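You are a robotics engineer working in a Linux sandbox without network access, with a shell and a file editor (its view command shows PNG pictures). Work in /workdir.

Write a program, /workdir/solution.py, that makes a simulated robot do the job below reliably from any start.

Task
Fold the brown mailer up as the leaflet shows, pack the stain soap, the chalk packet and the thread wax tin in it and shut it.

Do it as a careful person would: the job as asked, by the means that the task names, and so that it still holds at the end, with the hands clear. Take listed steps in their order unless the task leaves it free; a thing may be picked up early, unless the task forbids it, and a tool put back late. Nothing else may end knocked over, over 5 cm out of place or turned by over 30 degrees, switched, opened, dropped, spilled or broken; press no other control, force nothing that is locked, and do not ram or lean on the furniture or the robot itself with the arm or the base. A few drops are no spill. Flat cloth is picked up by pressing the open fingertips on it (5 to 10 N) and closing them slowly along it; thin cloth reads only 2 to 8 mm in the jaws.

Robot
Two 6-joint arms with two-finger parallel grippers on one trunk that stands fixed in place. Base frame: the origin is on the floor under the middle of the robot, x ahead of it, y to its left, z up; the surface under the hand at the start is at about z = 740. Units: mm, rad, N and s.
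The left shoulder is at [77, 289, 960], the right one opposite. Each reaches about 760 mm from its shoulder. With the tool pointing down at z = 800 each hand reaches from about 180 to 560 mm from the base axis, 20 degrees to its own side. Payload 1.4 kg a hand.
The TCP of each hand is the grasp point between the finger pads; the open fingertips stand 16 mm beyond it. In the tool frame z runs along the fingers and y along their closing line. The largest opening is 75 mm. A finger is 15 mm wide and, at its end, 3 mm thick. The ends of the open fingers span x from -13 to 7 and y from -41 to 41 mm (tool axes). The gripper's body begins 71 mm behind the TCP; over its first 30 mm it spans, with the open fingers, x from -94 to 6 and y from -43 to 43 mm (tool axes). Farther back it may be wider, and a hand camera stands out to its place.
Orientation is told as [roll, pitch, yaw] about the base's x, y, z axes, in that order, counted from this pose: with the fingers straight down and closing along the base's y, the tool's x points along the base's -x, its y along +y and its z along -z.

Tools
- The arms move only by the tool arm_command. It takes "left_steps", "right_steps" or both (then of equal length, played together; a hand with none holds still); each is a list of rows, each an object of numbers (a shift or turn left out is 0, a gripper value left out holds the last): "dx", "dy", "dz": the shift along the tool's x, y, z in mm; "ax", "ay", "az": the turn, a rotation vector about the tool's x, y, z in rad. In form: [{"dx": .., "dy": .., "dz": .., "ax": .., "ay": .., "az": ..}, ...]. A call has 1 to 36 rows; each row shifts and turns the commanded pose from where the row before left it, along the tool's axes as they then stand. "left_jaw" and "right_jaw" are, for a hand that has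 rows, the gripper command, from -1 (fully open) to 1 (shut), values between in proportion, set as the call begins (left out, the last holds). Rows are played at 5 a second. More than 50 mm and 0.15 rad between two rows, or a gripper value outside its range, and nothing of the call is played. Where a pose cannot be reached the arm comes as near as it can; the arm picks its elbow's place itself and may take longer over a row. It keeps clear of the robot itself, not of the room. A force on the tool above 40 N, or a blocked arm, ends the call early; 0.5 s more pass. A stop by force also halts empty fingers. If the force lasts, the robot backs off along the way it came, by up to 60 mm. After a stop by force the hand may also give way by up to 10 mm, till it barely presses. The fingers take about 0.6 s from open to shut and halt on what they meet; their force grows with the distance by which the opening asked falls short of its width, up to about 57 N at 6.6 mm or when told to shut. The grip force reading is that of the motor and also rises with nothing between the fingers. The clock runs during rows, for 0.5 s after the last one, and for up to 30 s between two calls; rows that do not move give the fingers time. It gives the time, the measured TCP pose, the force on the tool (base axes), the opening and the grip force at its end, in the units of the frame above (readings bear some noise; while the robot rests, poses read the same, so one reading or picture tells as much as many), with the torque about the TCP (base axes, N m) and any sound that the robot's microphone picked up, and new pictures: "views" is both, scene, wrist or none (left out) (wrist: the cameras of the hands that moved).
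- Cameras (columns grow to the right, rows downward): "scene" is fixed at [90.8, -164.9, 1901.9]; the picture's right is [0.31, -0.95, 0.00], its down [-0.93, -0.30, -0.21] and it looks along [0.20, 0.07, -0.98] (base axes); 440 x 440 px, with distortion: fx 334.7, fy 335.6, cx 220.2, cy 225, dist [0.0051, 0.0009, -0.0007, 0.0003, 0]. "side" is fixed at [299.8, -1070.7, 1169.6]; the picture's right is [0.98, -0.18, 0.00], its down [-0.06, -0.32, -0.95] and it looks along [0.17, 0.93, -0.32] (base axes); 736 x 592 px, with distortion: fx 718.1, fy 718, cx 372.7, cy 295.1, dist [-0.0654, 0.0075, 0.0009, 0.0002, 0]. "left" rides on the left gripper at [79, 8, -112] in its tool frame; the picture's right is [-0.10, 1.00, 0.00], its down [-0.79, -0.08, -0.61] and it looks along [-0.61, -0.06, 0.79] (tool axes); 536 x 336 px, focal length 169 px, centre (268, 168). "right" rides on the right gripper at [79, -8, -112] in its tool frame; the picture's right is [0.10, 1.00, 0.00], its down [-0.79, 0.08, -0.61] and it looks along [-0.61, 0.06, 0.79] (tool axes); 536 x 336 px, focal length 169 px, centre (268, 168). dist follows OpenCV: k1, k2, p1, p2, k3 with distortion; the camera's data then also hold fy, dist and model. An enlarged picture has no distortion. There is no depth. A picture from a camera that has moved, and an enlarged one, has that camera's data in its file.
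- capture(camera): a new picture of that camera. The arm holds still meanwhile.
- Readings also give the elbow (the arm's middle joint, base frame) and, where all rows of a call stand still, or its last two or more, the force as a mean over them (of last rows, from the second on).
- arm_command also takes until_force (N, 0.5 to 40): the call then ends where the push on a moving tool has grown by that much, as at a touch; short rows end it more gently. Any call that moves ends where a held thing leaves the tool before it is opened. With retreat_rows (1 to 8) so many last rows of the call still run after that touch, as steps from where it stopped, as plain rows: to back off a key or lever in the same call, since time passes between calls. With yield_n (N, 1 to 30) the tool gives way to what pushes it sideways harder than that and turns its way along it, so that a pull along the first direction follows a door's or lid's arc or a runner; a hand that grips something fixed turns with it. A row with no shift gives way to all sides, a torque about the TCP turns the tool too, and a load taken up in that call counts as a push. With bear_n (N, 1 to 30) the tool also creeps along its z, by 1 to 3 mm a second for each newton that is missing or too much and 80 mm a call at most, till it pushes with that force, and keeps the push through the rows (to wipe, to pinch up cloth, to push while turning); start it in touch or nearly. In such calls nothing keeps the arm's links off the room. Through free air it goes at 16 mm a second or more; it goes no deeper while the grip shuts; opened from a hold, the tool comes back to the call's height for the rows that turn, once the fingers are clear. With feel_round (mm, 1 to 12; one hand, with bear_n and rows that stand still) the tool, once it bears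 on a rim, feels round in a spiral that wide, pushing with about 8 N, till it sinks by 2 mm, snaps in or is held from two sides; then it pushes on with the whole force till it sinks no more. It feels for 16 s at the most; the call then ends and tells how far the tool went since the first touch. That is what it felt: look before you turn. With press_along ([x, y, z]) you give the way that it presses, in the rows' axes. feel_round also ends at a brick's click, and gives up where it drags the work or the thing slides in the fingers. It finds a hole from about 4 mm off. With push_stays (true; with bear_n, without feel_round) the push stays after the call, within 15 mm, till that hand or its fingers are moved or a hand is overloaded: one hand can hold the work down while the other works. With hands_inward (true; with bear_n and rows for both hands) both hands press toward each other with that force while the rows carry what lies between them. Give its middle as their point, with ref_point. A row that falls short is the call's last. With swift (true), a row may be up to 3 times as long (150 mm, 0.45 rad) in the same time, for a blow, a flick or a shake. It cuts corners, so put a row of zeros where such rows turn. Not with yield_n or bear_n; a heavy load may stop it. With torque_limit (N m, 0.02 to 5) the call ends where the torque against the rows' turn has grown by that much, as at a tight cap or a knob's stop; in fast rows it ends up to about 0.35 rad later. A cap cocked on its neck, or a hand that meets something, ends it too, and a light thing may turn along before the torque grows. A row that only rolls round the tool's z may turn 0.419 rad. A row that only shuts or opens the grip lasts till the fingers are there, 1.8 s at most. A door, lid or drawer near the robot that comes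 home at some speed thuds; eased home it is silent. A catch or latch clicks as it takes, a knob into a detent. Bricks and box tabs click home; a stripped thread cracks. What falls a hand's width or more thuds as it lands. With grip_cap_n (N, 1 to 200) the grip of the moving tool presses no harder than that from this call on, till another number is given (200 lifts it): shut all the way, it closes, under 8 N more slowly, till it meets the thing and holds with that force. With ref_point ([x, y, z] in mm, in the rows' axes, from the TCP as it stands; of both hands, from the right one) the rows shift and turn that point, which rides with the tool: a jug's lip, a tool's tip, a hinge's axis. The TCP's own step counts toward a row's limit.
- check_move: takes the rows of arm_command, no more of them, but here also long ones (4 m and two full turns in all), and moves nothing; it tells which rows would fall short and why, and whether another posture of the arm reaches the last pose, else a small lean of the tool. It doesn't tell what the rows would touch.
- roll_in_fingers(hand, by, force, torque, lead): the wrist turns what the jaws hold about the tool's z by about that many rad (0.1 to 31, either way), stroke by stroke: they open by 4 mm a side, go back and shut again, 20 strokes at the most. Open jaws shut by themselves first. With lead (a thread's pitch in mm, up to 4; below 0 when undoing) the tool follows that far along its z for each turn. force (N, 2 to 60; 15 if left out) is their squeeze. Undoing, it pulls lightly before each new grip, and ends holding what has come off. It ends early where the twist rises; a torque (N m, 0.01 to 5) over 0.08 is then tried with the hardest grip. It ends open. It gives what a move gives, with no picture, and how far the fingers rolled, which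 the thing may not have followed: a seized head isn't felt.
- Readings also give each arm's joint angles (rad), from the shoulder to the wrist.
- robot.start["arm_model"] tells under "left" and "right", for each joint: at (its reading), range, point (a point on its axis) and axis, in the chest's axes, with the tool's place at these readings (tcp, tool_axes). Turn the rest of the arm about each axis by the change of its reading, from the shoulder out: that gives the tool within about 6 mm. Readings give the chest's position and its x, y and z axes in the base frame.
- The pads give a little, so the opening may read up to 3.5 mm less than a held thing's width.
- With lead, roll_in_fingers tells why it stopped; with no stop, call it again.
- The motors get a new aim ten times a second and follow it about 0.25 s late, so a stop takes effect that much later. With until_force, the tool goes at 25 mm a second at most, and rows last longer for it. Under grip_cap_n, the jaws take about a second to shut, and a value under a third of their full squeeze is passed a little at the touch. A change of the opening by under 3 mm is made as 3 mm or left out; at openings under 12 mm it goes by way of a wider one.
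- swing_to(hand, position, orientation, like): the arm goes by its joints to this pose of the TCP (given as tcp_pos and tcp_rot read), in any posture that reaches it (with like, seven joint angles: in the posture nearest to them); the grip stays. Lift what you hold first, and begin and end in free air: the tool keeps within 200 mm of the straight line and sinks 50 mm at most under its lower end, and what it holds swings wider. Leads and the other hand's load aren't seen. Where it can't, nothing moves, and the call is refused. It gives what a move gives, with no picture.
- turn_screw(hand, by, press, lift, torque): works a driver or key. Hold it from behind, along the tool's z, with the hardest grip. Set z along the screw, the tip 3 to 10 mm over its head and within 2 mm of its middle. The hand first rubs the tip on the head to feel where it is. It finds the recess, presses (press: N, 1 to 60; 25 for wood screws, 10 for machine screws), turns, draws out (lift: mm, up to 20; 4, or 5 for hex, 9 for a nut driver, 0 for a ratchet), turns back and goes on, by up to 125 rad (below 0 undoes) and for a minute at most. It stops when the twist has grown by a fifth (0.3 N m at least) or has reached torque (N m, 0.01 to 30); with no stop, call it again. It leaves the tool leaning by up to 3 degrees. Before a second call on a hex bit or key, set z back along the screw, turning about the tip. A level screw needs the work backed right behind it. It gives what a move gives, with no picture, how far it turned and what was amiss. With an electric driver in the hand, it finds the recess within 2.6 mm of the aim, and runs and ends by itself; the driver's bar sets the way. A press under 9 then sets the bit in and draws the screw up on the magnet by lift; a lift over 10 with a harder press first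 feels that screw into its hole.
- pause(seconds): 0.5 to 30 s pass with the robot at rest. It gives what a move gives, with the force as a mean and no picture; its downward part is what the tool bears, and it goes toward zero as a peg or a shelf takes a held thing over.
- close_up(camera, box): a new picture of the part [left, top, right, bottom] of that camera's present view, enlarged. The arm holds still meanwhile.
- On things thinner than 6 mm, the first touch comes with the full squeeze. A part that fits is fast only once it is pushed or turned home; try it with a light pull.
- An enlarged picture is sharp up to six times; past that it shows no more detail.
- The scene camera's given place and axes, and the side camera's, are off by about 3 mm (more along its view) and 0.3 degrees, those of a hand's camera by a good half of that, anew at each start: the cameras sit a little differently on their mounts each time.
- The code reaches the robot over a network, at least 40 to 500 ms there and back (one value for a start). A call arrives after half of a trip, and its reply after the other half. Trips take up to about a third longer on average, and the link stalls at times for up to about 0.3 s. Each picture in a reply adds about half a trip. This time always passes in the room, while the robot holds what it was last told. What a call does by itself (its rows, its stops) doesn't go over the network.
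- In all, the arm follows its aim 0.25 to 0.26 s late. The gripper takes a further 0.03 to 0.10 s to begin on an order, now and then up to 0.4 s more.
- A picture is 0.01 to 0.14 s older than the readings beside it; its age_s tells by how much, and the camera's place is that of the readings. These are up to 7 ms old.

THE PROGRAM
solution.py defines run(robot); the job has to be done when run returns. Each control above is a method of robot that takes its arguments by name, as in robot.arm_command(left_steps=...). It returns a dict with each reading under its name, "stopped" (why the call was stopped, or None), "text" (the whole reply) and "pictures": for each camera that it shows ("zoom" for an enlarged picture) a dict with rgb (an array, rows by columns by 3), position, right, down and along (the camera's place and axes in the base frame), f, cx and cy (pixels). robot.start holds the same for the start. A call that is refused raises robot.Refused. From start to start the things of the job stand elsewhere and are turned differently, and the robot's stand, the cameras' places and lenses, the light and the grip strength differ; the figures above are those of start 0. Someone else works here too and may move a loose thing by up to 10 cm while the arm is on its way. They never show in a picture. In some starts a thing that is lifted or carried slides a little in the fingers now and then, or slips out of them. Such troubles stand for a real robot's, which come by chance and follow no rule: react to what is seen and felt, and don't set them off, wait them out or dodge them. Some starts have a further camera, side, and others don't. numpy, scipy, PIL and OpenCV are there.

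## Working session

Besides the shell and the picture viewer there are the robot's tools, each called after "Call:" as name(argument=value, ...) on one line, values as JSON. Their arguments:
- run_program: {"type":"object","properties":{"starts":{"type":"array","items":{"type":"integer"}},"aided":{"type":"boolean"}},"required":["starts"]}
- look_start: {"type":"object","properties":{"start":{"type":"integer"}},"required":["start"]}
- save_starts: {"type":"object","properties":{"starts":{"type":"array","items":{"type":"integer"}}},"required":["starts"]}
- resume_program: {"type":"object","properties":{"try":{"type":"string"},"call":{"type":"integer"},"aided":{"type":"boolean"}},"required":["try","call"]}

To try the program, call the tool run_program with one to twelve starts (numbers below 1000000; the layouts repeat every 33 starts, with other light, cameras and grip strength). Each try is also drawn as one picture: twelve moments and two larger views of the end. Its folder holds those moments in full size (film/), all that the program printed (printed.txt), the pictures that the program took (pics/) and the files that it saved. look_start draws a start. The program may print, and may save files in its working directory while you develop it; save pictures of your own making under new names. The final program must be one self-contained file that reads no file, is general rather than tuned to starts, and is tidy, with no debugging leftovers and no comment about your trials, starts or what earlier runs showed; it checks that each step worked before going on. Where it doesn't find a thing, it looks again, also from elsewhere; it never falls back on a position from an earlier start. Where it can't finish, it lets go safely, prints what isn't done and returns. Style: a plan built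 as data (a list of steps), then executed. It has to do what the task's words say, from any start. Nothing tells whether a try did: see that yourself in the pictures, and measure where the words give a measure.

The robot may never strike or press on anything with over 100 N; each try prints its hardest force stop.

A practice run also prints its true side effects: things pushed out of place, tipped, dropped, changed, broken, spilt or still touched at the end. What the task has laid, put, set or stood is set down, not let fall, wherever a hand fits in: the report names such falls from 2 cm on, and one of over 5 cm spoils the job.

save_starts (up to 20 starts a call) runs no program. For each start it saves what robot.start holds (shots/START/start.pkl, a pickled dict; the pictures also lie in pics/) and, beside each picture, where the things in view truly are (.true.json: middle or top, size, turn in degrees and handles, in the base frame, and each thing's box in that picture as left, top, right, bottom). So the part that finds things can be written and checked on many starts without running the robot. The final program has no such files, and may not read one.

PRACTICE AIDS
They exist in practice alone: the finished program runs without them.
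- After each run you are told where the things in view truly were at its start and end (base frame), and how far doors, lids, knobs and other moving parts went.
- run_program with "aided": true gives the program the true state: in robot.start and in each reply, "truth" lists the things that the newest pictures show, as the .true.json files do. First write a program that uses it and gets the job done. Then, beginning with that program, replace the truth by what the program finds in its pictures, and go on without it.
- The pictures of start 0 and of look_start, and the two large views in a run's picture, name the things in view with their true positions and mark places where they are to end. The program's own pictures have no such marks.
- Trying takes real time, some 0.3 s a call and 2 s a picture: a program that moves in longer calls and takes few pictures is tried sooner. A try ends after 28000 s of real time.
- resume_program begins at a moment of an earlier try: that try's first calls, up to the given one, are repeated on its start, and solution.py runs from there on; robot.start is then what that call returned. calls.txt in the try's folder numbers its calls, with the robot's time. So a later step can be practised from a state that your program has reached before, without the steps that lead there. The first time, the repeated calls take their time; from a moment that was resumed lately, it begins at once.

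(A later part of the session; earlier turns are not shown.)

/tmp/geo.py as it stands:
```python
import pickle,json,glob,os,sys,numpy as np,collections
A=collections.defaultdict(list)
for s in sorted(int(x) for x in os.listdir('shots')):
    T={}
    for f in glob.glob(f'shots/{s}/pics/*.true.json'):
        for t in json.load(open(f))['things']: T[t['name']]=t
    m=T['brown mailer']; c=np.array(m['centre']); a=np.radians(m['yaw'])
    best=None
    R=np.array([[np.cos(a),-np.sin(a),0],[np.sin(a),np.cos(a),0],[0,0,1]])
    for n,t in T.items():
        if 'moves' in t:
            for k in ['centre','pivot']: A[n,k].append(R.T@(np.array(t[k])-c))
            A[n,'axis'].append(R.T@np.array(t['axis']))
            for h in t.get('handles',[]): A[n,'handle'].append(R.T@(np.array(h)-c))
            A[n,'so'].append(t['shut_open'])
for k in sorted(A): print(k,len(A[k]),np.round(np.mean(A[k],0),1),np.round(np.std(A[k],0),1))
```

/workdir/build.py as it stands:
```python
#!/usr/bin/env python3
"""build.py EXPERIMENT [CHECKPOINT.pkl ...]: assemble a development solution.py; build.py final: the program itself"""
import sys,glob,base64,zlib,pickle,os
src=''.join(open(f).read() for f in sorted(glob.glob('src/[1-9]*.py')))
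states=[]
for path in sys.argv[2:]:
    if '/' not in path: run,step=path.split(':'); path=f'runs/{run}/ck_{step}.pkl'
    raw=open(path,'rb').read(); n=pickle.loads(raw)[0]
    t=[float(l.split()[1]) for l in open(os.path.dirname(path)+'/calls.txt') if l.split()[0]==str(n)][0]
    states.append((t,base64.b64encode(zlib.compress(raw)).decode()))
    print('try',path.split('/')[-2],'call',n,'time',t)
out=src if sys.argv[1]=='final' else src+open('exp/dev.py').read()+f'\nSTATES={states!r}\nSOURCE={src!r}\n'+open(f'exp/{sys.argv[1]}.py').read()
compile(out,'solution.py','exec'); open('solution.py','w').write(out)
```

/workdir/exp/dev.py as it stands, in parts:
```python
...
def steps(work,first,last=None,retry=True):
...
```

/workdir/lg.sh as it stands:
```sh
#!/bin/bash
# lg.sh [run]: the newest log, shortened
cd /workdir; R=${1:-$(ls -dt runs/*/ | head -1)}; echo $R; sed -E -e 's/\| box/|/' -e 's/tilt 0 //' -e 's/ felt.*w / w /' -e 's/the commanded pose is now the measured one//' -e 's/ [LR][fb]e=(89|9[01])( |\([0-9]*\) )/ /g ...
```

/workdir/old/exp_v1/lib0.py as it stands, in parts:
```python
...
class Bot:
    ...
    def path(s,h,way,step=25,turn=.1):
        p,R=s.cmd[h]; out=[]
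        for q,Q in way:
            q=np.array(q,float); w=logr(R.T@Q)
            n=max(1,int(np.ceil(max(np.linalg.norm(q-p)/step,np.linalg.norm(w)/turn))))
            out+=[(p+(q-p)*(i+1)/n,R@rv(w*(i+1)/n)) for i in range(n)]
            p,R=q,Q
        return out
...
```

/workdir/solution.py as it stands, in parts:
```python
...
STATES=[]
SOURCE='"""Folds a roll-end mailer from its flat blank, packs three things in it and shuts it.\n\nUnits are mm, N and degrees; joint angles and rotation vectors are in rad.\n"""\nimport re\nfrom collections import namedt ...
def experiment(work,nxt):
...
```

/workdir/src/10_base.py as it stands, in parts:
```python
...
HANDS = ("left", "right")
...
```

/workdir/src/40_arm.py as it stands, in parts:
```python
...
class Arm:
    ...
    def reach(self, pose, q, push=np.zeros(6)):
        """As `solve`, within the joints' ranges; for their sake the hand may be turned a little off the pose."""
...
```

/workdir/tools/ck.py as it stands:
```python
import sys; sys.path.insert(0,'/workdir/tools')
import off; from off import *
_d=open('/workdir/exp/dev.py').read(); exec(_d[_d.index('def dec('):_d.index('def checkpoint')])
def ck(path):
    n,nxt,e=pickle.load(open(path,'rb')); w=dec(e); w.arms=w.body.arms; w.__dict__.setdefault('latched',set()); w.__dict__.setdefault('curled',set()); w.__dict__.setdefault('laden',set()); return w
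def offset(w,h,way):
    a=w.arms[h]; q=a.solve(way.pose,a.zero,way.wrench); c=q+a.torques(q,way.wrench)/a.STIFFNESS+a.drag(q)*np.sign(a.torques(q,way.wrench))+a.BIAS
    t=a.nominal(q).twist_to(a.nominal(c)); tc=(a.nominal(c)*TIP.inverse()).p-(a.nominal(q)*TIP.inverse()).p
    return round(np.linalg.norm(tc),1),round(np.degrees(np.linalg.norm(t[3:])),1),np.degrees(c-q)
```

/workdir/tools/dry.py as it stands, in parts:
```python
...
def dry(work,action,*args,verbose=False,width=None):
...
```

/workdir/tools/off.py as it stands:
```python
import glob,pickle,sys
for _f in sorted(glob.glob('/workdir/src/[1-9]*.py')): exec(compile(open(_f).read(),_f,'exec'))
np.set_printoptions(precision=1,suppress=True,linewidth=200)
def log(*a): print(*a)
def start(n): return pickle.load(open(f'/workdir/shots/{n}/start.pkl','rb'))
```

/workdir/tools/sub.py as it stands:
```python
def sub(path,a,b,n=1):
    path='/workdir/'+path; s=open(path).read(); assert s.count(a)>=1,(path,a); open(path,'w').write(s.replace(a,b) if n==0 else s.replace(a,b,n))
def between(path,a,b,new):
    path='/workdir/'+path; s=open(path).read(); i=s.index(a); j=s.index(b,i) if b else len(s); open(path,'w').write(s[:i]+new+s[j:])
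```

```bash
cd /workdir; for s in 0 13 5; do NOITEM=1 N=400 W=170 ./lg.sh runs/111_start$s | sed -n '/fold_front/,/pack_soap/p' | grep -v "^    \["; done
```

```text
[187] fold_front: floor=0 front=84 back=51 Lfe=-4 Rfe=-4 Lbe=0 | 403 35 -31 err -0.7 4.5 -0.5
[205] fold_back: floor=0 front=84 back=85(80) Lfe=-4 Rfe=-4 Lbe=-8 lid=1(10) | 404 36 -31 err -0.7 3.7 -0.3
[220] fold_ears_r: front=84 Lfe=-4 Rfe=-4 | 385 -3 -89 err -1.2 4.0 -0.2
[272] fold_ears_r: front=78 back=70 Lfe=-4 | 383 -5 -90 err -0.3 3.9 0.2
[324] fold_ears_l: front=78 back=68 Lfe=72(76) Lbe=95(99) | 380 -2 -88 err -0.5 3.8 -0.6
[372] TROUBLE in roll_side_r : <run_path>.Failed: the right side wall does not fold shut @ ['roll_side:1665', 'squeeze:1640']
     l tip [-49.8 -55.   40.5] miss [ 8.2  8.7 -3.4] read [-0.9 -0.6 -6.8] w 2.3
     r tip [96.2 13.3 22.5] miss [-2.3 -1.7 -0.5] read [ 1.3 -0.8 -2.9] w 0.0
[374] trouble: front=84 back=78(87) Lfe=72(76) Rfe=72(90) Lbe=95(99) Router=0(50) Rtop=-0(30) Rinner=0(65) | 392 -19 -88 err -12.5 20.8 -0.6
[382] roll_side_r: front=86 back=78 Lfe=72 Rfe=72(-2) Rtop=-0(5) Rinner=0 | 392 -19 -88 err -0.8 4.3 -0.5
[450] TROUBLE in roll_side_r : <run_path>.Failed: the right side wall does not fold shut @ ['roll_side:1665', 'squeeze:1640']
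     l tip [-64.3 -49.5  41.2] miss [-6.4 14.2 -2.8] read [ 0.5 -3.3 -7.2] w 2.3
     r tip [131.7  43.1  47.2] miss [33.2 28.1 24.2] read [ -6.   -6.4 -14.8] w 19.0
[452] trouble: front=83(87) back=90 Lfe=72 Rfe=77(89) Lbe=95 Rbe=57(92) Router=7(50) Rtop=134(30) Rinner=-11(65) | 412 -14 -86 err -20.8 -0.7 -2.5
[462] roll_side_r: front=82(86) back=82 Lfe=72 Rfe=94 Router=23 Rinner=2(66) | 407 -18 -88 err -1.7 3.9 0.2
[477] roll_side_r: front=86 back=82 Lfe=72 Rfe=94 Router=23 Rinner=2(66) | 388 -6 -90 err -0.7 4.8 -0.6
   note 508 ['heard: click, click']
[518] roll_side_r: front=88 back=88 Lfe=72 | 391 -11 -88 err -1.6 4.6 -0.4
   note 585 ['heard: click, click']
[594] roll_side_l: front=90 | 391 -8 -90 err -1.0 4.3 0.0
[623] pack_soap: front=90 | 391 -8 -90 err -1.0 3.4 0.2
[159] fold_front: floor=0 front=84 back=51 Rfe=-1 Lbe=0 | 414 -24 -29 err 4.7 3.0 0.4
[177] fold_back: floor=0 front=84 back=86 Lfe=-1 Rfe=-1 Lbe=-10 | 414 -24 -29 err 5.8 4.7 0.2
[192] fold_ears_r: floor=0 front=82 Lfe=-1 Rfe=-1 | 389 -6 -90 err 4.7 3.2 0.4
[245] fold_ears_r: floor=0 front=76 back=68 Lfe=-1 | 387 -8 -91 err 4.8 2.9 0.5
[297] fold_ears_l: floor=0 front=76 back=70 Lfe=73 | 383 -5 -89 err 5.4 2.9 -0.2
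[297] TROUBLE in fold_ears_l : <run_path>.Failed: the left front ear stands at 71 degrees @ []
     l tip [-255.5 -105.   303.6] miss [-1.9 -0.2  3.6] read [ 1.9 -0.8 -2.6] w 74.9
     r tip [ 248.7 -110.9  301. ] miss [2.3 1.  1. ] read [-0.2  1.3  4. ] w 74.9
[299] trouble: floor=0 front=76 back=70 Lfe=73 | 383 -5 -89 err 5.4 2.9 -0.2
[302] fold_ears_l: floor=0 front=76 back=70 Lfe=73 | 383 -5 -89 err 5.4 2.9 -0.2
[325] fold_ears_l: floor=0 front=76 back=70 Lfe=92 | 383 -4 -89 err 5.4 3.1 -0.2
[367] TROUBLE in roll_side_r : <run_path>.Failed: the right side wall does not fold shut @ ['roll_side:1665', 'squeeze:1640']
     l tip [-55.1 -60.1  49.4] miss [2.9 2.9 3.3] read [  2.4   2.2 -12.1] w 2.6
     r tip [132.9  19.6  26.6] miss [34.4  4.6  3.6] read [ -7.8   2.  -13.1] w 55.0
[369] trouble: floor=0 front=86 back=84 Lfe=92 Rfe=85(90) Lbe=96 Rbe=83(92) Router=43(50) Rtop=53(30) Rinner=60(65) | 390 -3 -88 err -1.6 2.1 -1.2
[379] roll_side_r: floor=0 front=86 Lfe=92 Router=48 Rtop=28 Rinner=33 | 389 0 -89 err 5.0 3.0 0.2
   note 410 ["right hand out of reach, approached as far as the arm can: row 1 (row 1: the arm can't take that pose from this posture; short by 0.0 mm and 0.052 rad)"]
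[410] TROUBLE in roll_side_r : <run_path>.Failed: the right hand has come to the end of its reach @ ['roll_side:1668', 'press:1644', 'grip:843', 'play:2017', 'play:787']
     l tip [-77.7 -66.6 111.4] miss [ 4.7 -0.4 -0.4] read [-1.2  0.7  2.3] w 44.2
     r tip [97.8 24.7 31.7] miss [-0.2  1.2  1.1] read [ 1.4  0.2 -0.3] w 9.6
[412] trouble: floor=0 front=86 back=84 Lfe=92 Lbe=96 Rtop=70(30) Rinner=110(65) | 393 2 -88 err 1.0 1.0 -0.8
[422] roll_side_r: floor=0 front=84(61) back=84 Lfe=92(-4) Rbe=88 Router=52 Rtop=44(28) Rinner=66(82) | 357 -7 -94 err 16.6 3.0 2.2
[448] TROUBLE in roll_side_r : <run_path>.Failed: the right side wall does not fold shut @ ['roll_side:1665', 'squeeze:1640']
     l tip [-67.1 -42.5  44.7] miss [-9.2 20.8 -0.3] read [ 1.9 -2.2 -6.8] w 2.6
     r tip [64.6 49.2 65.4] miss [-33.9  34.2  42.4] read [ -6.1  11.2 -19.6] w 30.1
[450] trouble: floor=0 front=82(87) back=91(87) Lfe=91(-4) Rfe=97(102) Lbe=96 Rbe=123(85) Rtop=-7(30) Rinner=122(65) Rwing=-2 | 400 11 -85 err -26.4 -15.0 -6.8
   note 453 ["right hand out of reach, approached as far as the arm can: row 5 (row 5: the arm would meet the robot's body; short by 24.0 mm and 0.017 rad)"]
[460] roll_side_r: floor=0 front=84(80) Rfe=87(104) Router=52 Rtop=18(0) Rinner=71(90) | 391 3 -88 err 4.6 2.9 0.1
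[486] TROUBLE in roll_side_r : <run_path>.Failed: the right side wall does not fold shut @ ['roll_side:1665', 'squeeze:1640']
     l tip [-65.2 -45.5  50.3] miss [-7.3 15.4 -1.2] read [ 0.6 -2.8 -6.4] w 2.6
     r tip [69.4 40.4 59.3] miss [-29.1  25.4  36.3] read [ -3.7   9.9 -17.2] w 32.6
[488] trouble: floor=0 front=83(87) back=91(87) Rfe=90(104) Lbe=96 Rtop=41(30) Rinner=129(65) Rwing=-2 | 418 19 -82 err -22.4 -13.1 -5.9
[498] roll_side_r: floor=0 front=82 back=86 Rfe=87(104) Lbe=96 Rtop=14 Rinner=78 | 414 12 -86 err 4.2 3.3 0.7
[513] roll_side_r: front=84 back=82 Rfe=87(102) Router=52 Rtop=14 Rinner=78 | 399 -4 -90 err 4.9 2.8 0.5
[539] TROUBLE in roll_side_r : <run_path>.Failed: the right side wall does not fold shut @ ['roll_side:1665', 'squeeze:1640']
     l tip [-65.  -48.5  42.1] miss [-7.  15.2 -1.8] read [ 0.7 -1.9 -5.2] w 2.6
     r tip [69.7 42.7 59.1] miss [-28.8  27.7  36.1] read [ -3.5  11.  -18.5] w 33.0
[541] trouble: front=84 back=89 Rfe=90(102) Lbe=96 Rtop=43(30) Rinner=126(65) | 420 8 -85 err -16.1 -9.2 -4.5
[551] roll_side_r: front=86 Rfe=86 Router=52(56) Rtop=17(4) Rinner=78(86) | 418 3 -86 err 5.2 3.8 0.1
[566] roll_side_r: front=86 back=82 Rfe=86(106) Router=52(56) Rtop=17(4) Rinner=78(86) | 393 -6 -90 err 5.6 0.4 0.2
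[592] TROUBLE in roll_side_r : <run_path>.Failed: the right side wall does not fold shut @ ['roll_side:1665', 'squeeze:1640']
     l tip [-62.  -45.9  44.9] miss [-4.  17.9  1. ] read [ 0.9 -1.1 -8.3] w 2.6
     r tip [67.2 44.3 62.2] miss [-31.3  29.3  39.2] read [ -3.5  10.5 -18.2] w 31.7
[594] trouble: front=83(87) back=92(87) Rfe=96(106) Lbe=96(92) Rbe=114(95) Rtop=-12(30) Rinner=131(65) Rwing=-3 | 420 7 -84 err -21.4 -12.6 -5.8
GAVE UP at roll_side_r
[197] fold_front: front=83 back=51 Lfe=-1 Lbe=0 | 414 52 -29 err -6.4 0.9 -0.3
[215] fold_back: front=83 back=86 Lfe=-1 Lbe=-10 lid=1 | 414 52 -29 err -6.2 0.8 -0.2
[230] fold_ears_r: front=84(74) Lfe=-1 Rfe=-1 | 399 -1 -89 err -6.2 1.2 -0.4
[282] fold_ears_r: front=74 back=70 Lfe=-1 | 398 -3 -90 err -6.5 0.7 0.1
[334] fold_ears_l: front=78(74) back=70 | 396 -1 -89 err -5.8 0.4 -0.3
   note 381 ["right hand out of reach, approached as far as the arm can: row 1 (row 1: the arm can't take that pose from this posture; short by 0.0 mm and 0.087 rad)"]
[381] TROUBLE in roll_side_r : <run_path>.Failed: the right hand has come to the end of its reach @ ['roll_side:1668', 'press:1644', 'grip:843', 'play:2017', 'play:787']
     l tip [-80.1 -62.9 112.7] miss [2.3 3.7 2. ] read [-0.6  0.6  2.8] w 44.0
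     r tip [97.6 20.8 29. ] miss [0.2 1.8 1.4] read [-0.4  0.1  0. ] w 10.3
[383] trouble: front=86 back=85 Lbe=94 Rtop=69(30) Rinner=110(65) | 399 0 -88 err -8.8 -0.6 -1.3
[393] roll_side_r: front=86 Rfe=90(84) Rtop=69(6) Rinner=110(120) | 400 0 -89 err -6.3 0.4 -0.0
[510] TROUBLE in roll_side_r : <run_path>.Failed: the right side wall's tabs have not clicked home @ ['roll_side:1688']
     l tip [-55.2 -51.9  46.7] miss [ 2.8 11.8  2.8] read [  1.6  -0.6 -15.1] w 2.6
     r tip [181.   15.9 106.9] miss [ 0.9  0.9 -7.1] read [ 1.2 -4.9  1.3] w 66.2
[512] trouble: front=84 back=84 Rfe=89(84) Lbe=93 Rbe=87(84) Router=52 Rtop=22(30) Rinner=76(65) | 416 -3 -88 err -22.3 3.4 -1.0
[522] roll_side_r: front=82 back=82(77) Rfe=89(100) Rbe=87(97) Router=52 Rtop=22 Rinner=76 | 416 -3 -88 err -7.0 1.0 -0.1
   note 554 ['heard: click, click']
[563] roll_side_r: front=88 back=88 Lfe=88 Rtop=80(90) Rinner=99(90) | 420 -26 -88 err -6.6 0.4 -0.7
[576] roll_side_l: front=90 back=90 Lfe=88 Rtop=80(90) Rinner=99(90) | 395 -4 -90 err -6.2 0.4 -0.6
   note 617 ["left hand out of reach, approached as far as the arm can: row 1 (row 1: the arm can't take that pose from this posture; short by 0.0 mm and 0.052 rad)"]
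[617] TROUBLE in roll_side_l : <run_path>.Failed: the left hand has come to the end of its reach @ ['roll_side:1668', 'press:1644', 'grip:843', 'play:2017', 'play:787']
     l tip [-96.1  23.4  30.8] miss [-0.5  1.1  0.8] read [ 0.8  0.5 -0.7] w 10.0
     r tip [ 80.5 -65.2 105.2] miss [-1.9  1.4 -5.5] read [-0.2  0.6  3.3] w 44.2
[619] trouble: front=88 back=87 Ltop=69(30) Linner=110(65) Rtop=80(90) Rinner=99(90) | 397 -8 -91 err -8.2 4.4 0.4
[630] roll_side_l: front=88 Ltop=76(72) Linner=103(114) Rtop=80(90) Rinner=99(90) | 397 -8 -91 err -5.8 0.4 -0.2
[657] pack_soap: front=88 Ltop=77(72) Linner=103(114) Rtop=80(90) Rinner=99(90) | 397 -8 -91 err -5.6 -0.8 -0.2
```

```bash
cd /workdir; N=400 W=200 ./lg.sh runs/111_start9 | sed -n '/fold_front/,$p' | grep -v "packet: None"| head -70
```

```text
[185] fold_front: floor=0 front=84 back=50 Lfe=-1 Rfe=-1 Lbe=0 | 424 -27 -29 err -7.6 0.6 -0.0
[203] fold_back: floor=0 front=84 back=84 Lfe=-1 Rfe=-1 Lbe=-5 lid=1 | 425 -26 -29 err -8.6 -0.0 0.1
[218] fold_ears_r: floor=0 front=86 Lfe=-1 Rfe=-1 | 403 2 -89 err -8.7 0.2 -0.6
[270] fold_ears_r: floor=0 front=76 back=64 Lfe=-1 Rfe=72 Rbe=92 | 401 -1 -90 err -9.1 0.5 -0.3
[270] TROUBLE in fold_ears_r : <run_path>.Failed: the right front ear stands at 73 degrees @ []
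     l tip [-253.9 -112.8  301.7] miss [-3.9  0.2  1.7] read [0.6 0.1 2.6] w 74.8
     r tip [ 253.2 -105.3  304.5] miss [3.2 5.5 4.5] read [-1.4 -1.5 -2.9] w 74.3
[272] trouble: floor=0 front=76 back=64 Lfe=-1 Rfe=72 Rbe=92 | 401 -1 -90 err -9.1 0.5 -0.3
[275] fold_ears_r: floor=0 front=76 back=64 Lfe=-1 Rfe=72 Rbe=92 | 401 -1 -90 err -9.1 0.5 -0.3
[298] fold_ears_r: floor=0 front=76 back=64 Lfe=-1 Rfe=92 Rbe=92 | 401 -2 -90 err -8.8 0.2 -0.3
[350] fold_ears_l: floor=0 front=74 back=66 Lfe=71 Rfe=92 Rbe=92(96) | 398 1 -89 err -9.2 -0.0 -0.1
[350] TROUBLE in fold_ears_l : <run_path>.Failed: the left front ear stands at 70 degrees @ []
     l tip [-253.8 -103.1  303.4] miss [-3.1  1.7  3.4] read [ 1.8 -0.7 -2.5] w 75.0
     r tip [ 250.6 -109.8  302.7] miss [1.3 3.  2.7] read [-1.1  0.6  2.9] w 74.5
[352] trouble: floor=0 front=74 back=66 Lfe=71 Rfe=92 Lbe=95 | 398 1 -89 err -9.2 -0.0 -0.1
[355] fold_ears_l: floor=0 front=74 back=66 Lfe=71 Rfe=92 Lbe=95 | 398 1 -89 err -9.3 -0.1 -0.1
[378] fold_ears_l: floor=0 front=74 back=64 Rfe=92 Rbe=92(96) | 398 2 -89 err -9.3 0.0 -0.0
   note 426 ['heard: click, click']
[435] roll_side_r: floor=0 front=90 Lfe=88 | 396 -4 -86 err -8.1 0.6 -0.2
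   note 478 ['heard: click, click']
[487] roll_side_l: floor=0 front=92 | 397 0 -87 err -8.0 4.9 -0.7
    [489] left stain soap: 526 374 8 true 535 376 749 y9 t0
    [511] left stain soap: 395 61 2 true 401 59 752 y2 t0
[516] pack_soap: floor=0 front=92 | 397 0 -87 err -8.0 4.1 -0.7 soap(-59 7 12 y89 t0)
    [518] left chalk packet: 393 394 16 true 399 394 748 y16 t0
[545] pack_packet: floor=0 front=92 | 397 0 -87 err -8.0 4.0 -0.6 soap(-61 8 12 y87 t0) packet(-3 -20 11 y89 t0)
[560] TROUBLE in pack_packet : <run_path>.Failed: the chalk packet is not to be seen @ ['pack:1387', 'packed:1356', 'spot_item:1201']
     l tip [-131.   -84.   259.7] miss [-1.4 -0.3 -0.3] read [3.1 3.4 4.1] w 75.0
     r tip [128.9 -94.2 265.2] miss [-1.3  0.3  5.2] read [-3.2  2.9  2.9] w 75.0
[562] trouble: floor=0 front=92 lid=0 | 397 0 -87 err -8.0 4.0 -0.6 soap(-61 8 12 y87 t0) packet(-3 -20 11 y89 t0)
[566] pack_packet: floor=0 front=92 | 397 0 -87 err -8.0 4.3 -0.7 soap(-61 8 12 y87 t0) packet(-3 -20 11 y89 t0)
[581] TROUBLE in pack_packet : <run_path>.Failed: the chalk packet is not to be seen @ ['pack:1361', 'packed:1356', 'spot_item:1201']
     l tip [-130.2  -84.3  262.1] miss [-0.9 -0.4  2.1] read [3.  3.5 3.6] w 75.0
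     r tip [133.3 -91.8 261.7] miss [2.8 2.6 1.7] read [-2.7  2.9  3.6] w 75.0
[583] trouble: floor=0 front=92 lid=0 | 397 0 -87 err -8.0 4.3 -0.7 soap(-61 8 12 y87 t0) packet(-3 -20 11 y89 t0)
[587] pack_packet: floor=0 front=92 | 397 0 -87 err -8.0 3.9 -0.7 soap(-61 8 12 y87 t0) packet(-3 -20 11 y89 t0)
    [602] right chalk packet: 369 4 90 true 377 2 751 y2 t0
    [605] right thread wax tin: 590 -416 90 true 598 -419 748 y142 t0
    [627] right thread wax tin: 419 -53 90 true 425 -53 751 y154 t0
[632] pack_tin: floor=0 front=92 | 397 0 -87 err -8.1 4.4 -0.6 soap(-61 7 12 y87 t0) packet(-4 -21 11 y89 t0) tin(54 25 11 y-119 t0)
[669] fold_wing_r: floor=0 front=90 Rwing=91 | 396 2 -87 err -8.2 4.0 0.4 soap(-60 6 12 y88 t0) packet(-3 -21 11 y90 t0) tin(54 25 11 y-119 t0)
[706] fold_wing_l: floor=0 front=90 Lwing=90(100) Rwing=91 | 402 3 -86 err -7.8 4.2 -0.0 soap(-60 3 12 y88 t0) packet(-2 -24 11 y91 t0) tin(56 23 11 y-118 t0)
[754] shut_lid_r: floor=0 front=90 Lwing=90(100) Rwing=91 tuck=43 | 472 -3 -86 err -8.5 4.5 -0.0 soap(-60 -6 12 y89 t0) packet(-1 -32 11 y90 t0) tin(55 13 11 y-120 t0)
[754] TROUBLE in shut_lid_r : <run_path>.Failed: the lid stands at 5 degrees and the tuck stands at 40 degrees @ []
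     l tip [-259.  -163.9  306.4] miss [1.5 2.  6.4] read [-1.2 -1.1 -0.6] w 74.8
     r tip [ 240.3 -188.6  316. ] miss [ 2.  11.8 16. ] read [ 0.9 -0.8 -2.1] w 75.0
[756] trouble: floor=0 front=90 Lwing=90(100) Rwing=91 tuck=43 | 472 -3 -86 err -8.5 4.5 -0.0 soap(-60 -6 12 y89 t0) packet(-1 -32 11 y90 t0) tin(55 13 11 y-120 t0)
[759] shut_lid_r: floor=0 front=90 Lwing=90(100) Rwing=91 tuck=43(39) | 472 -3 -86 err -8.3 5.5 -0.1 soap(-60 -6 12 y89 t0) packet(-1 -32 11 y90 t0) tin(55 13 11 y-120 t0)
[774] shut_lid_r: floor=0 front=90 Lwing=90(100) Rwing=91 tuck=42 | 411 -4 -89 err -7.4 4.6 -0.2 soap(-59 -5 12 y89 t0) packet(-2 -31 11 y90 t0) tin(55 14 11 y-119 t0)
[822] shut_lid_r: floor=0 front=90 Lwing=90(100) Rwing=91 tuck=45 | 484 1 -87 err -8.4 4.5 0.2 soap(-61 -7 12 y90 t0) packet(-3 -32 11 y90 t0) tin(56 11 11 y-119 t0)
[822] TROUBLE in shut_lid_r : <run_path>.Failed: the lid stands at 36 degrees and the tuck stands at 43 degrees @ []
     l tip [-254.5 -181.3  304.1] miss [0.5 0.4 4.1] read [ 0.3 -1.  -2.1] w 75.0
     r tip [ 248.8 -201.9  306.1] miss [4.6 7.7 6.1] read [ 1.  -1.9 -1.9] w 75.0
[824] trouble: floor=0 front=90 Lwing=90(100) Rwing=91 tuck=45 | 484 1 -87 err -8.4 4.5 0.2 soap(-61 -7 12 y90 t0) packet(-3 -32 11 y90 t0) tin(56 11 11 y-119 t0)
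[827] shut_lid_r: floor=0 front=90 Lwing=90(100) Rwing=91 tuck=45(42) | 484 1 -87 err -8.7 4.6 0.2 soap(-61 -7 12 y90 t0) packet(-3 -32 11 y90 t0) tin(56 11 11 y-119 t0)
[833] TROUBLE in shut_lid_r : <run_path>.Failed: the front wall is not between the fingers @ ['place_square:1527', 'shift_mailer:1508', 'pinch:1043']
     l tip [-45.8 -57.5  40.9] miss [-0.8  3.7 -2.3] read [ 0.5 -0.3 -1.9] w 0.0
     r tip [ 514.2 -323.6  231.4] miss [5.8 0.3 1.4] read [2.6 1.8 2.6] w 75.0
[835] trouble: floor=0 front=90 back=91 lid=50(36) Lwing=89(100) tuck=53(42) | 553 -69 -82 err -77.7 74.6 -4.8 soap(-66 -9 12 y88 t0) packet(-4 -32 11 y90 t0)
[841] shut_lid_r: floor=0 front=90 lid=35(41) Lwing=89(100) Rwing=90 tuck=45(42) | 553 -69 -82 err -9.4 3.4 -0.3 soap(-66 -9 12 y88 t0) packet(-4 -32 11 y90 t0) tin(58 9 11 y-119 t0)
[847] TROUBLE in shut_lid_r : <run_path>.Failed: the front wall is not between the fingers @ ['place_square:1527', 'shift_mailer:1508', 'pinch:1043']
     l tip [-43.8 -54.7  45.4] miss [1.2 6.4 2.2] read [ 5.8  5.5 -1.2] w 0.0
     r tip [ 403.4 -419.6  234.4] miss [2.2 1.9 4.4] read [2.5 1.3 2.9] w 75.0
[849] trouble: floor=0 front=90 back=91 lid=52(41) Lwing=89(100) tuck=47(42) | 603 -140 -79 err -59.4 74.4 -3.3 soap(-70 -11 12 y89 t0) packet(-5 -33 11 y90 t0)
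[855] shut_lid_r: floor=0 front=90 lid=36(40) Lwing=89(100) Rwing=90 tuck=45 | 603 -140 -79 err -9.6 3.8 0.3 soap(-70 -10 12 y89 t0) packet(-5 -33 11 y90 t0) tin(59 9 11 y-119 t0)
[861] TROUBLE in shut_lid_r : <run_path>.Failed: the front wall is not between the fingers @ ['place_square:1527', 'shift_mailer:1508', 'pinch:1043']
     l tip [-33.4 -44.5  73.8] miss [11.6 16.6 30.6] read [ 5.4  3.1 -7.8] w 0.0
     r tip [ 296.  -478.3  231.6] miss [1.  2.5 1.6] read [2.4 1.3 1.8] w 75.0
[863] trouble: floor=0 front=90 back=91 lid=39 Lwing=90(100) Rwing=90 tuck=46 | 619 -205 -86 err -25.6 68.8 7.3 soap(-71 -9 12 y90 t0) packet(-6 -32 11 y90 t0)
[869] shut_lid_r: floor=0 front=90 lid=36(41) Lwing=90(100) Rwing=90 tuck=45 | 617 -203 -85 err -8.1 0.6 -0.2 soap(-71 -9 12 y90 t0) packet(-7 -32 11 y90 t0) tin(58 10 11 y-119 t0)
```

```bash
cd /workdir; grep -n -B6 "can't take that pose" runs/111_start13/log.txt runs/111_start5/log.txt | cut -c1-260 | grep -v "tip \["; grep -n "heard" runs/111_start5/log.txt; sed -n '400,412p' runs/111_start13/calls.txt; cat > /tmp/d9.py <<'EOF'
import sys; sys.path.insert(0,'/workdir/tools')
from dry import *
for s,st,h in ((13,'r','right'),(5,'r','right'),(5,'l','left'),(7,'r','right')):
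    w=ck(f'runs/111_start{s}/ck_roll_side_{st}.pkl'); print(s,h,w.box.p,w.box.yaw); print(dry(w,roll_side,h,verbose=s==13,width=9 if 0 else None))
    a=w.arms[h]; print(np.degrees(a.aim),np.degrees(a.low),np.degrees(a.high))
EOF
python3 /tmp/d9.py
```

```text
runs/111_start13/log.txt-28-[325] fold_ears_l: floor=0 front=76 back=70 Lfe=92 Rfe=89 Rbe=91 | box 383 -4 -89 tilt 0 err 5.4 3.1 -0.2
runs/111_start13/log.txt-29-[367] TROUBLE in roll_side_r : <run_path>.Failed: the right side wall does not fold shut @ ['roll_side:1665', 'squeeze:1640']
runs/111_start13/log.txt-32-[369] trouble: floor=0 front=86 back=84 Lfe=92 Rfe=85(90) Lbe=96 Rbe=83(92) Router=43(50) Rtop=53(30) Rinner=60(65) | box 390 -3 -88 tilt 0 err -1.6 2.1 -1.2
runs/111_start13/log.txt-33-[379] roll_side_r: floor=0 front=86 Lfe=92 Rfe=89 Router=48 Rtop=28 Rinner=33 | box 389 0 -89 tilt 0 err 5.0 3.0 0.2
runs/111_start13/log.txt:34:   note 410 ["right hand out of reach, approached as far as the arm can: row 1 (row 1: the arm can't take that pose from this posture; short by 0.0 mm and 0.052 rad)"]
--
runs/111_start5/log.txt-29-[174] crease_front: front=58 back=51 Lfe=0 Rfe=0 Lbe=0 | box 414 52 -29 tilt 0 err -6.1 1.4 -0.3
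runs/111_start5/log.txt-30-[197] fold_front: front=83 back=51 Lfe=-1 Lbe=0 | box 414 52 -29 tilt 0 err -6.4 0.9 -0.3
runs/111_start5/log.txt-31-[215] fold_back: front=83 back=86 Lfe=-1 Lbe=-10 lid=1 | box 414 52 -29 tilt 0 err -6.2 0.8 -0.2
runs/111_start5/log.txt-32-[230] fold_ears_r: front=84(74) Lfe=-1 Rfe=-1 | box 399 -1 -89 tilt 0 err -6.2 1.2 -0.4
runs/111_start5/log.txt-33-[282] fold_ears_r: front=74 back=70 Lfe=-1 Rfe=89 Rbe=90 | box 398 -3 -90 tilt 0 err -6.5 0.7 0.1
runs/111_start5/log.txt-34-[334] fold_ears_l: front=78(74) back=70 Lfe=89 Rfe=89 Rbe=90 | box 396 -1 -89 tilt 0 err -5.8 0.4 -0.3
runs/111_start5/log.txt:35:   note 381 ["right hand out of reach, approached as far as the arm can: row 1 (row 1: the arm can't take that pose from this posture; short by 0.0 mm and 0.087 rad)"]
--
runs/111_start5/log.txt-46-[512] trouble: front=84 back=84 Lfe=89(85) Rfe=89(84) Lbe=93 Rbe=87(84) Router=52 Rtop=22(30) Rinner=76(65) | box 416 -3 -88 tilt 0 err -22.3 3.4 -1.0
runs/111_start5/log.txt-47-[522] roll_side_r: front=82 back=82(77) Lfe=89 Rfe=89(100) Rbe=87(97) Router=52 Rtop=22 Rinner=76 | box 416 -3 -88 tilt 0 err -7.0 1.0 -0.1
runs/111_start5/log.txt-48-   note 554 ['heard: click, click']
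runs/111_start5/log.txt-49-[563] roll_side_r: front=88 back=88 Lfe=88 Rfe=90 Rbe=90 Router=90 Rtop=80(90) Rinner=99(90) | box 420 -26 -88 tilt 0 err -6.6 0.4 -0.7
runs/111_start5/log.txt-50-[576] roll_side_l: front=90 back=90 Lfe=88 Rfe=90 Rbe=90 Router=90 Rtop=80(90) Rinner=99(90) | box 395 -4 -90 tilt 0 err -6.2 0.4 -0.6
runs/111_start5/log.txt:51:   note 617 ["left hand out of reach, approached as far as the arm can: row 1 (row 1: the arm can't take that pose from this posture; short by 0.0 mm and 0.052 rad)"]
48:   note 554 ['heard: click, click']
69:   note 790 ['heard: click, click']
400 901.6 s arm_command
401 902.8 s arm_command
402 904.2 s arm_command
403 905.8 s arm_command
404 907.1 s arm_command
405 909.3 s arm_command
406 911.0 s arm_command
407 912.3 s arm_command
408 914.1 s arm_command
409 916.2 s arm_command
410 918.1 s arm_command
411 918.3 s close_up
412 918.7 s close_up
13 right [388.4  -0.9 740. ] -89.16047560349729
   ('stand_back_wall', 193, 'l') slack 21 (j5) load 0.016 push 0.0
   ('stand_back_wall', 194, 'l') slack 21 (j5) load 0.016 push 0.0
   ('stand_back_wall', 195, 'l') slack 19 (j5) load 0.159 push 10.2
   ('roll_side', 263, 'l') slack 19 (j5) load 0.123 push 7.7
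   ('pinch_front', 193, 'l') slack 30 (j2) load 0.016 push 0.0
   ('pinch_front', 194, 'l') slack 51 (j2) load 0.017 push 0.0
   ('pinch_front', 196, 'l') slack 50 (j2) load 0.120 push 19.0
   ('curl_flap', 215, 'r') slack 23 (j3) load 0.018 push 0.0
   ('catch', 226, 'r') slack 54 (j3) load 0.019 push 0.0
   ('catch', 227, 'r') slack 55 (j2) load 0.034 push 4.0
   ('catch', 230, 'r') slack 55 (j2) load 0.099 push 6.4
   ('curl_flap', 217, 'r') slack 55 (j2) load 0.155 push 8.9
   ('curl_flap', 218, 'r') slack 51 (j3) load 0.148 push 7.5
   ('curl_flap', 220, 'r') slack 51 (j3) load 0.049 push 3.3
   ('curl_flap', 221, 'r') slack 51 (j4) load 0.020 push 0.0
   ('curl_flap', 222, 'r') slack 50 (j4) load 0.030 push 1.0
   ('curl_flap', 223, 'r') slack 34 (j2) load 0.038 push 1.3
   ('roll_side', 271, 'r') slack 31 (j2) load 0.033 push 1.1
   ('roll_side', 275, 'r') slack 30 (j2) load 0.089 push 4.0
   ('roll_side', 276, 'l') slack 50 (j2) load 0.107 push 16.5
   ('squeeze', 249, 'r') slack 38 (j2) load 0.016 push 0.0
   ('squeeze', 250, 'r') slack 37 (j2) load 0.016 push 0.0
the right side wall does not fold shut @[277, 252]
[ 41.3  22.7 138.3 -21.1 117.2  32. ] [-148.  -88.    2.  -88.    2. -118.] [173. 118. 175.  88. 178. 118.]
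5 right [390.2  -0.6 740. ] -89.28960860820777
the right side wall does not fold shut @[277, 252]
[ 39.8  24.6 135.5 -21.2 115.4  32.8] [-148.  -88.    2.  -88.    2. -118.] [173. 118. 175.  88. 178. 118.]
5 left [413.4 -25.6 740. ] -88.69808124655968
the left side wall does not fold shut @[277, 252]
[ 39.2  32.4 122.2  -9.7 116.1  34.6] [-148.  -88.    2.  -88.    2. -118.] [173. 118. 175.  88. 178. 118.]
7 right [392.5  -0.9 740. ] -90.67694391701185
the right side wall does not fold shut @[277, 252]
[ 38.1  28.3 130.5 -13.4 113.8  33.2] [-148.  -88.    2.  -88.    2. -118.] [173. 118. 175.  88. 178. 118.]
```

```bash
cd /workdir; cat > /tmp/d9.py <<'EOF'
import sys; sys.path.insert(0,'/workdir/tools')
from dry import *
for s in (5,7):
  for st in ('fold_front','fold_ears_l','roll_side_r','roll_side_l','pack_soap','pack_tin','shut_lid_r'):
    w=ck(f'runs/111_start{s}/ck_{st}.pkl')
    print(s,st.ljust(12),*[np.degrees(w.arms[h].sent-w.arms[h].q) for h in HANDS])
EOF
python3 /tmp/d9.py; grep -c . runs/111_start5/calls.txt; grep -h "held thing" runs/111_start5/log.txt runs/111_start7/log.txt| cut -c1-200
```

```text
5 fold_front   [ 0.4  0.2 -0.3  1.2  0.8 -0.3] [-0.8 -0.9 -0.9  1.1 -1.2 -1.8]
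5 fold_ears_l  [ 0.4 -0.5 -1.1  1.5  0.9 -1.1] [ 0.8 -0.4  0.6  1.   0.8 -0.5]
5 roll_side_r  [ 0.6 -0.   0.9  0.7  1.  -0.5] [-0.  -0.2 -0.9  0.7  0.3 -1.5]
5 roll_side_l  [-0.4  0.2 -0.6  0.4 -0.8  0.8] [-0.2 -1.2 -1.7  1.5 -0.8 -1.1]
5 pack_soap    [-0.2  0.2 -1.4  1.3 -1.3 -0.8] [-0.5  0.2 -0.8  0.8 -1.   0.5]
5 pack_tin     [-1.3  0.1 -1.2  1.6 -1.7 -1.5] [-0.2  0.3 -0.1  0.5 -0.7  0.3]
5 shut_lid_r   [ 0.2 -0.2  1.   1.   0.8 -1.1] [-0.2  0.2  0.3  1.1  1.   1. ]
7 fold_front   [-0.  -0.3  0.6  0.9  0.5 -0.4] [ 0.4 -0.4 -0.7  0.6 -0.4 -0.6]
7 fold_ears_l  [ 0.5 -0.6 -0.7  1.   0.9 -0.7] [ 1.4 -0.1  0.8  0.4  1.5  0.1]
7 roll_side_r  [ 0.9 -0.4  1.   0.9  0.9 -0.5] [ 1.2 -0.4 -0.9  0.7  1.4 -0.6]
7 roll_side_l  [-0.3 -0.3 -1.1  1.  -0.5  0.9] [ 0.1 -0.1 -0.9  0.8 -0.9 -0.9]
7 pack_soap    [-0.4 -0.8 -0.8  1.3 -0.9 -0.8] [ 0.4 -0.2 -0.8  0.6 -0.2  1.6]
7 pack_tin     [ 0.3 -0.3 -1.3  1.2 -0.5 -0.4] [ 0.5 -0.2  0.   0.4 -0.1  1.3]
7 shut_lid_r   [ 0.8 -0.7  0.8  1.1  0.9 -0.6] [ 0.1 -0.4  0.9  0.4  1.1  1. ]
832
   note 79 ['stopped in row 1 (left hand): the held thing left the tool; the commanded pose is now the measured one']
   note 419 ['stopped in row 7 (right hand): the held thing left the tool; the commanded pose is now the measured one']
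   note 426 ['stopped in row 6 (right hand): the held thing left the tool; the commanded pose is now the measured one']
   note 620 ['stopped in row 1 (left hand): the held thing left the tool; the commanded pose is now the measured one']
   note 628 ['stopped in row 2 (right hand): the held thing left the tool; the commanded pose is now the measured one']
```

```bash
cd /workdir; cat > /tmp/e.py <<'EOF'
import sys; sys.path.insert(0,'/workdir/tools')
from sub import *
sub('src/40_arm.py','''            short = re.search(r"(left|right) hand out of reach.*?row (\\d+).*?short by ([\\d.]+)", reply["text"])''',
'''            short = re.search(r"(left|right) hand out of reach.*?row (\\d+).*?short by ([1-9][\\d.]*)", reply["text"])''')
EOF
python3 /tmp/e.py; grep -n "short = " src/40_arm.py; python3 - <<'EOF'
import pickle,sys
sys.path.insert(0,'/workdir/tools')
from ck import *
for s in (0,2,5,9,11,13,7,3): print(s, list(ck(f'runs/111_start{s}/ck_roll_side_r.pkl').sidecam))
EOF
cat > exp/t1.py <<'EOF'
def experiment(work,nxt):
    global TRACE,STOP
    STOP=True
    TRACE=lambda f,l,n: 3 if f in ('curl_flap','roll_side','squeeze','catch') else 0
    steps(work,nxt,nxt)
EOF
python3 build.py t1 111_start13:roll_side_r 111_start0:roll_side_r 111_start5:roll_side_r
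```

```text
223:            short = re.search(r"(left|right) hand out of reach.*?row (\d+).*?short by ([1-9][\d.]*)", reply["text"])
0 ['side']
2 ['side']
5 ['side']
9 ['side']
11 ['side']
13 ['side']
7 ['side']
3 ['side']
try 111_start13 call 325 time 732.3
try 111_start0 call 324 time 662.4
try 111_start5 call 334 time 718.0
```

Call:
resume_program(try="111_start13", call=325, aided=true)

```text
start 13: the program ran to its end; ended at 832 s after 75 calls; force stops 0; side effects: order box front is still touched; order box right roll is still touched; order box right inner is still touched; picture: runs/112_start13/film.png
truly, at the start (base frame, mm): brown mailer middle [575.0, 57.0, 741.0], turned 74.0 degrees; stain soap middle [492.0, 430.0, 749.0], turned -114.0 degrees; brown mailer inside top [571.0, 59.0, 743.0], turned 74.0 degrees; chalk packet middle [411.0, 336.0, 748.0], turned 73.0 degrees; thread wax tin middle [502.0, -341.0, 748.0], turned -134.0 degrees; brown mailer left lid wing middle [359.0, -3.0, 741.0], turned to 0.0 degrees (shut 90.0, open 0.0); brown mailer left back ear middle [448.0, -39.0, 741.0], turned to 0.0 degrees (shut 90.0, open 0.0); brown mailer tuck flap middle [305.0, 136.0, 741.0], turned to -0.0 degrees (shut 90.0, open 0.0); brown mailer right lid wing middle [424.0, 224.0, 741.0], turned to 0.0 degrees (shut 90.0, open 0.0); brown mailer left inner wall middle [515.0, -147.0, 741.0], turned to 0.0 degrees (shut 90.0, open 0.0); brown mailer left wall top middle [526.0, -111.0, 741.0], turned to 0.0 degrees (shut 90.0, open 0.0); brown mailer lid middle [392.0, 110.0, 741.0], turned to -0.0 degrees (shut 90.0, open 0.0); brown mailer left outer wall middle [536.0, -75.0, 741.0], turned to 0.0 degrees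 (shut 90.0, open 0.0); brown mailer back wall middle [482.0, 84.0, 741.0], turned to -0.0 degrees (shut 90.0, open 0.0); brown mailer right back ear middle [519.0, 206.0, 741.0], turned to 0.0 degrees (shut 90.0, open 0.0); brown mailer left front ear middle [630.0, -91.0, 741.0], turned to -0.0 degrees (shut 90.0, open 0.0)
truly, at the end (base frame, mm): brown mailer middle [388.0, -1.0, 744.0], turned -88.0 degrees; stain soap middle [492.0, 430.0, 749.0], turned -114.0 degrees; brown mailer inside top [391.0, -1.0, 746.0], turned -88.0 degrees; chalk packet middle [375.0, 394.0, 748.0], turned 106.0 degrees; thread wax tin middle [502.0, -341.0, 748.0], turned -134.0 degrees; brown mailer right outer wall middle [390.0, -129.0, 768.0], turned to 44.5 degrees (shut 90.0, open 0.0); brown mailer right wall top middle [390.0, -153.0, 796.0], turned to 48.2 degrees (shut 90.0, open 0.0); brown mailer right inner wall middle [388.0, -122.0, 812.0], turned to 65.3 degrees (shut 90.0, open 0.0); brown mailer right front ear middle [354.0, -103.0, 776.0], turned to 87.9 degrees (shut 90.0, open 0.0); brown mailer right back ear middle [429.0, -101.0, 783.0], turned to 86.5 degrees (shut 90.0, open 0.0); brown mailer left front ear middle [349.0, 97.0, 776.0], turned to 91.9 degrees (shut 90.0, open 0.0); brown mailer front wall middle [324.0, -3.0, 776.0], turned to 88.6 degrees (shut 90.0, open 0.0); brown mailer left back ear middle [423.0, 97.0, 783.0], turned to 96.2 degrees (shut 90.0, open 0.0); brown mailer left outer wall middle [384.0, 137.0, 744.0], turned to 0.6 degrees (shut 90.0, open 0.0); brown mailer right lid wing middle [469.0, -117.0, 875.0], turned to 0.3 degrees (shut 90.0, open 0.0); brown mailer left wall top middle [383.0, 175.0, 745.0], turned to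 0.7 degrees (shut 90.0, open 0.0)
truly, parts that move: brown mailer left lid wing turns from 90 (shut) to 0 (open) degrees: 0 at the start, 0 to 0.4 on the way, 0.3 at the end; brown mailer left back ear turns from 90 (shut) to 0 (open) degrees: 0 at the start, -22.9 to 163.2 on the way, 96.2 at the end; brown mailer tuck flap turns from 90 (shut) to 0 (open) degrees: -0 at the start, -0 to 0.2 on the way, 0 at the end; brown mailer right lid wing turns from 90 (shut) to 0 (open) degrees: 0 at the start, 0 to 0.4 on the way, 0.3 at the end; brown mailer left inner wall turns from 90 (shut) to 0 (open) degrees: 0 at the start, 0 to 0 on the way, -0 at the end; brown mailer left wall top turns from 90 (shut) to 0 (open) degrees: 0 at the start, -0.1 to 1 on the way, 0.7 at the end; brown mailer lid turns from 90 (shut) to 0 (open) degrees: -0 at the start, -0 to 2.5 on the way, 0.1 at the end; brown mailer left outer wall turns from 90 (shut) to 0 (open) degrees: 0 at the start, -0.1 to 1.9 on the way, 0.6 at the end
Trouble at 'roll the right side wall in': the right side wall does not fold shut.
```

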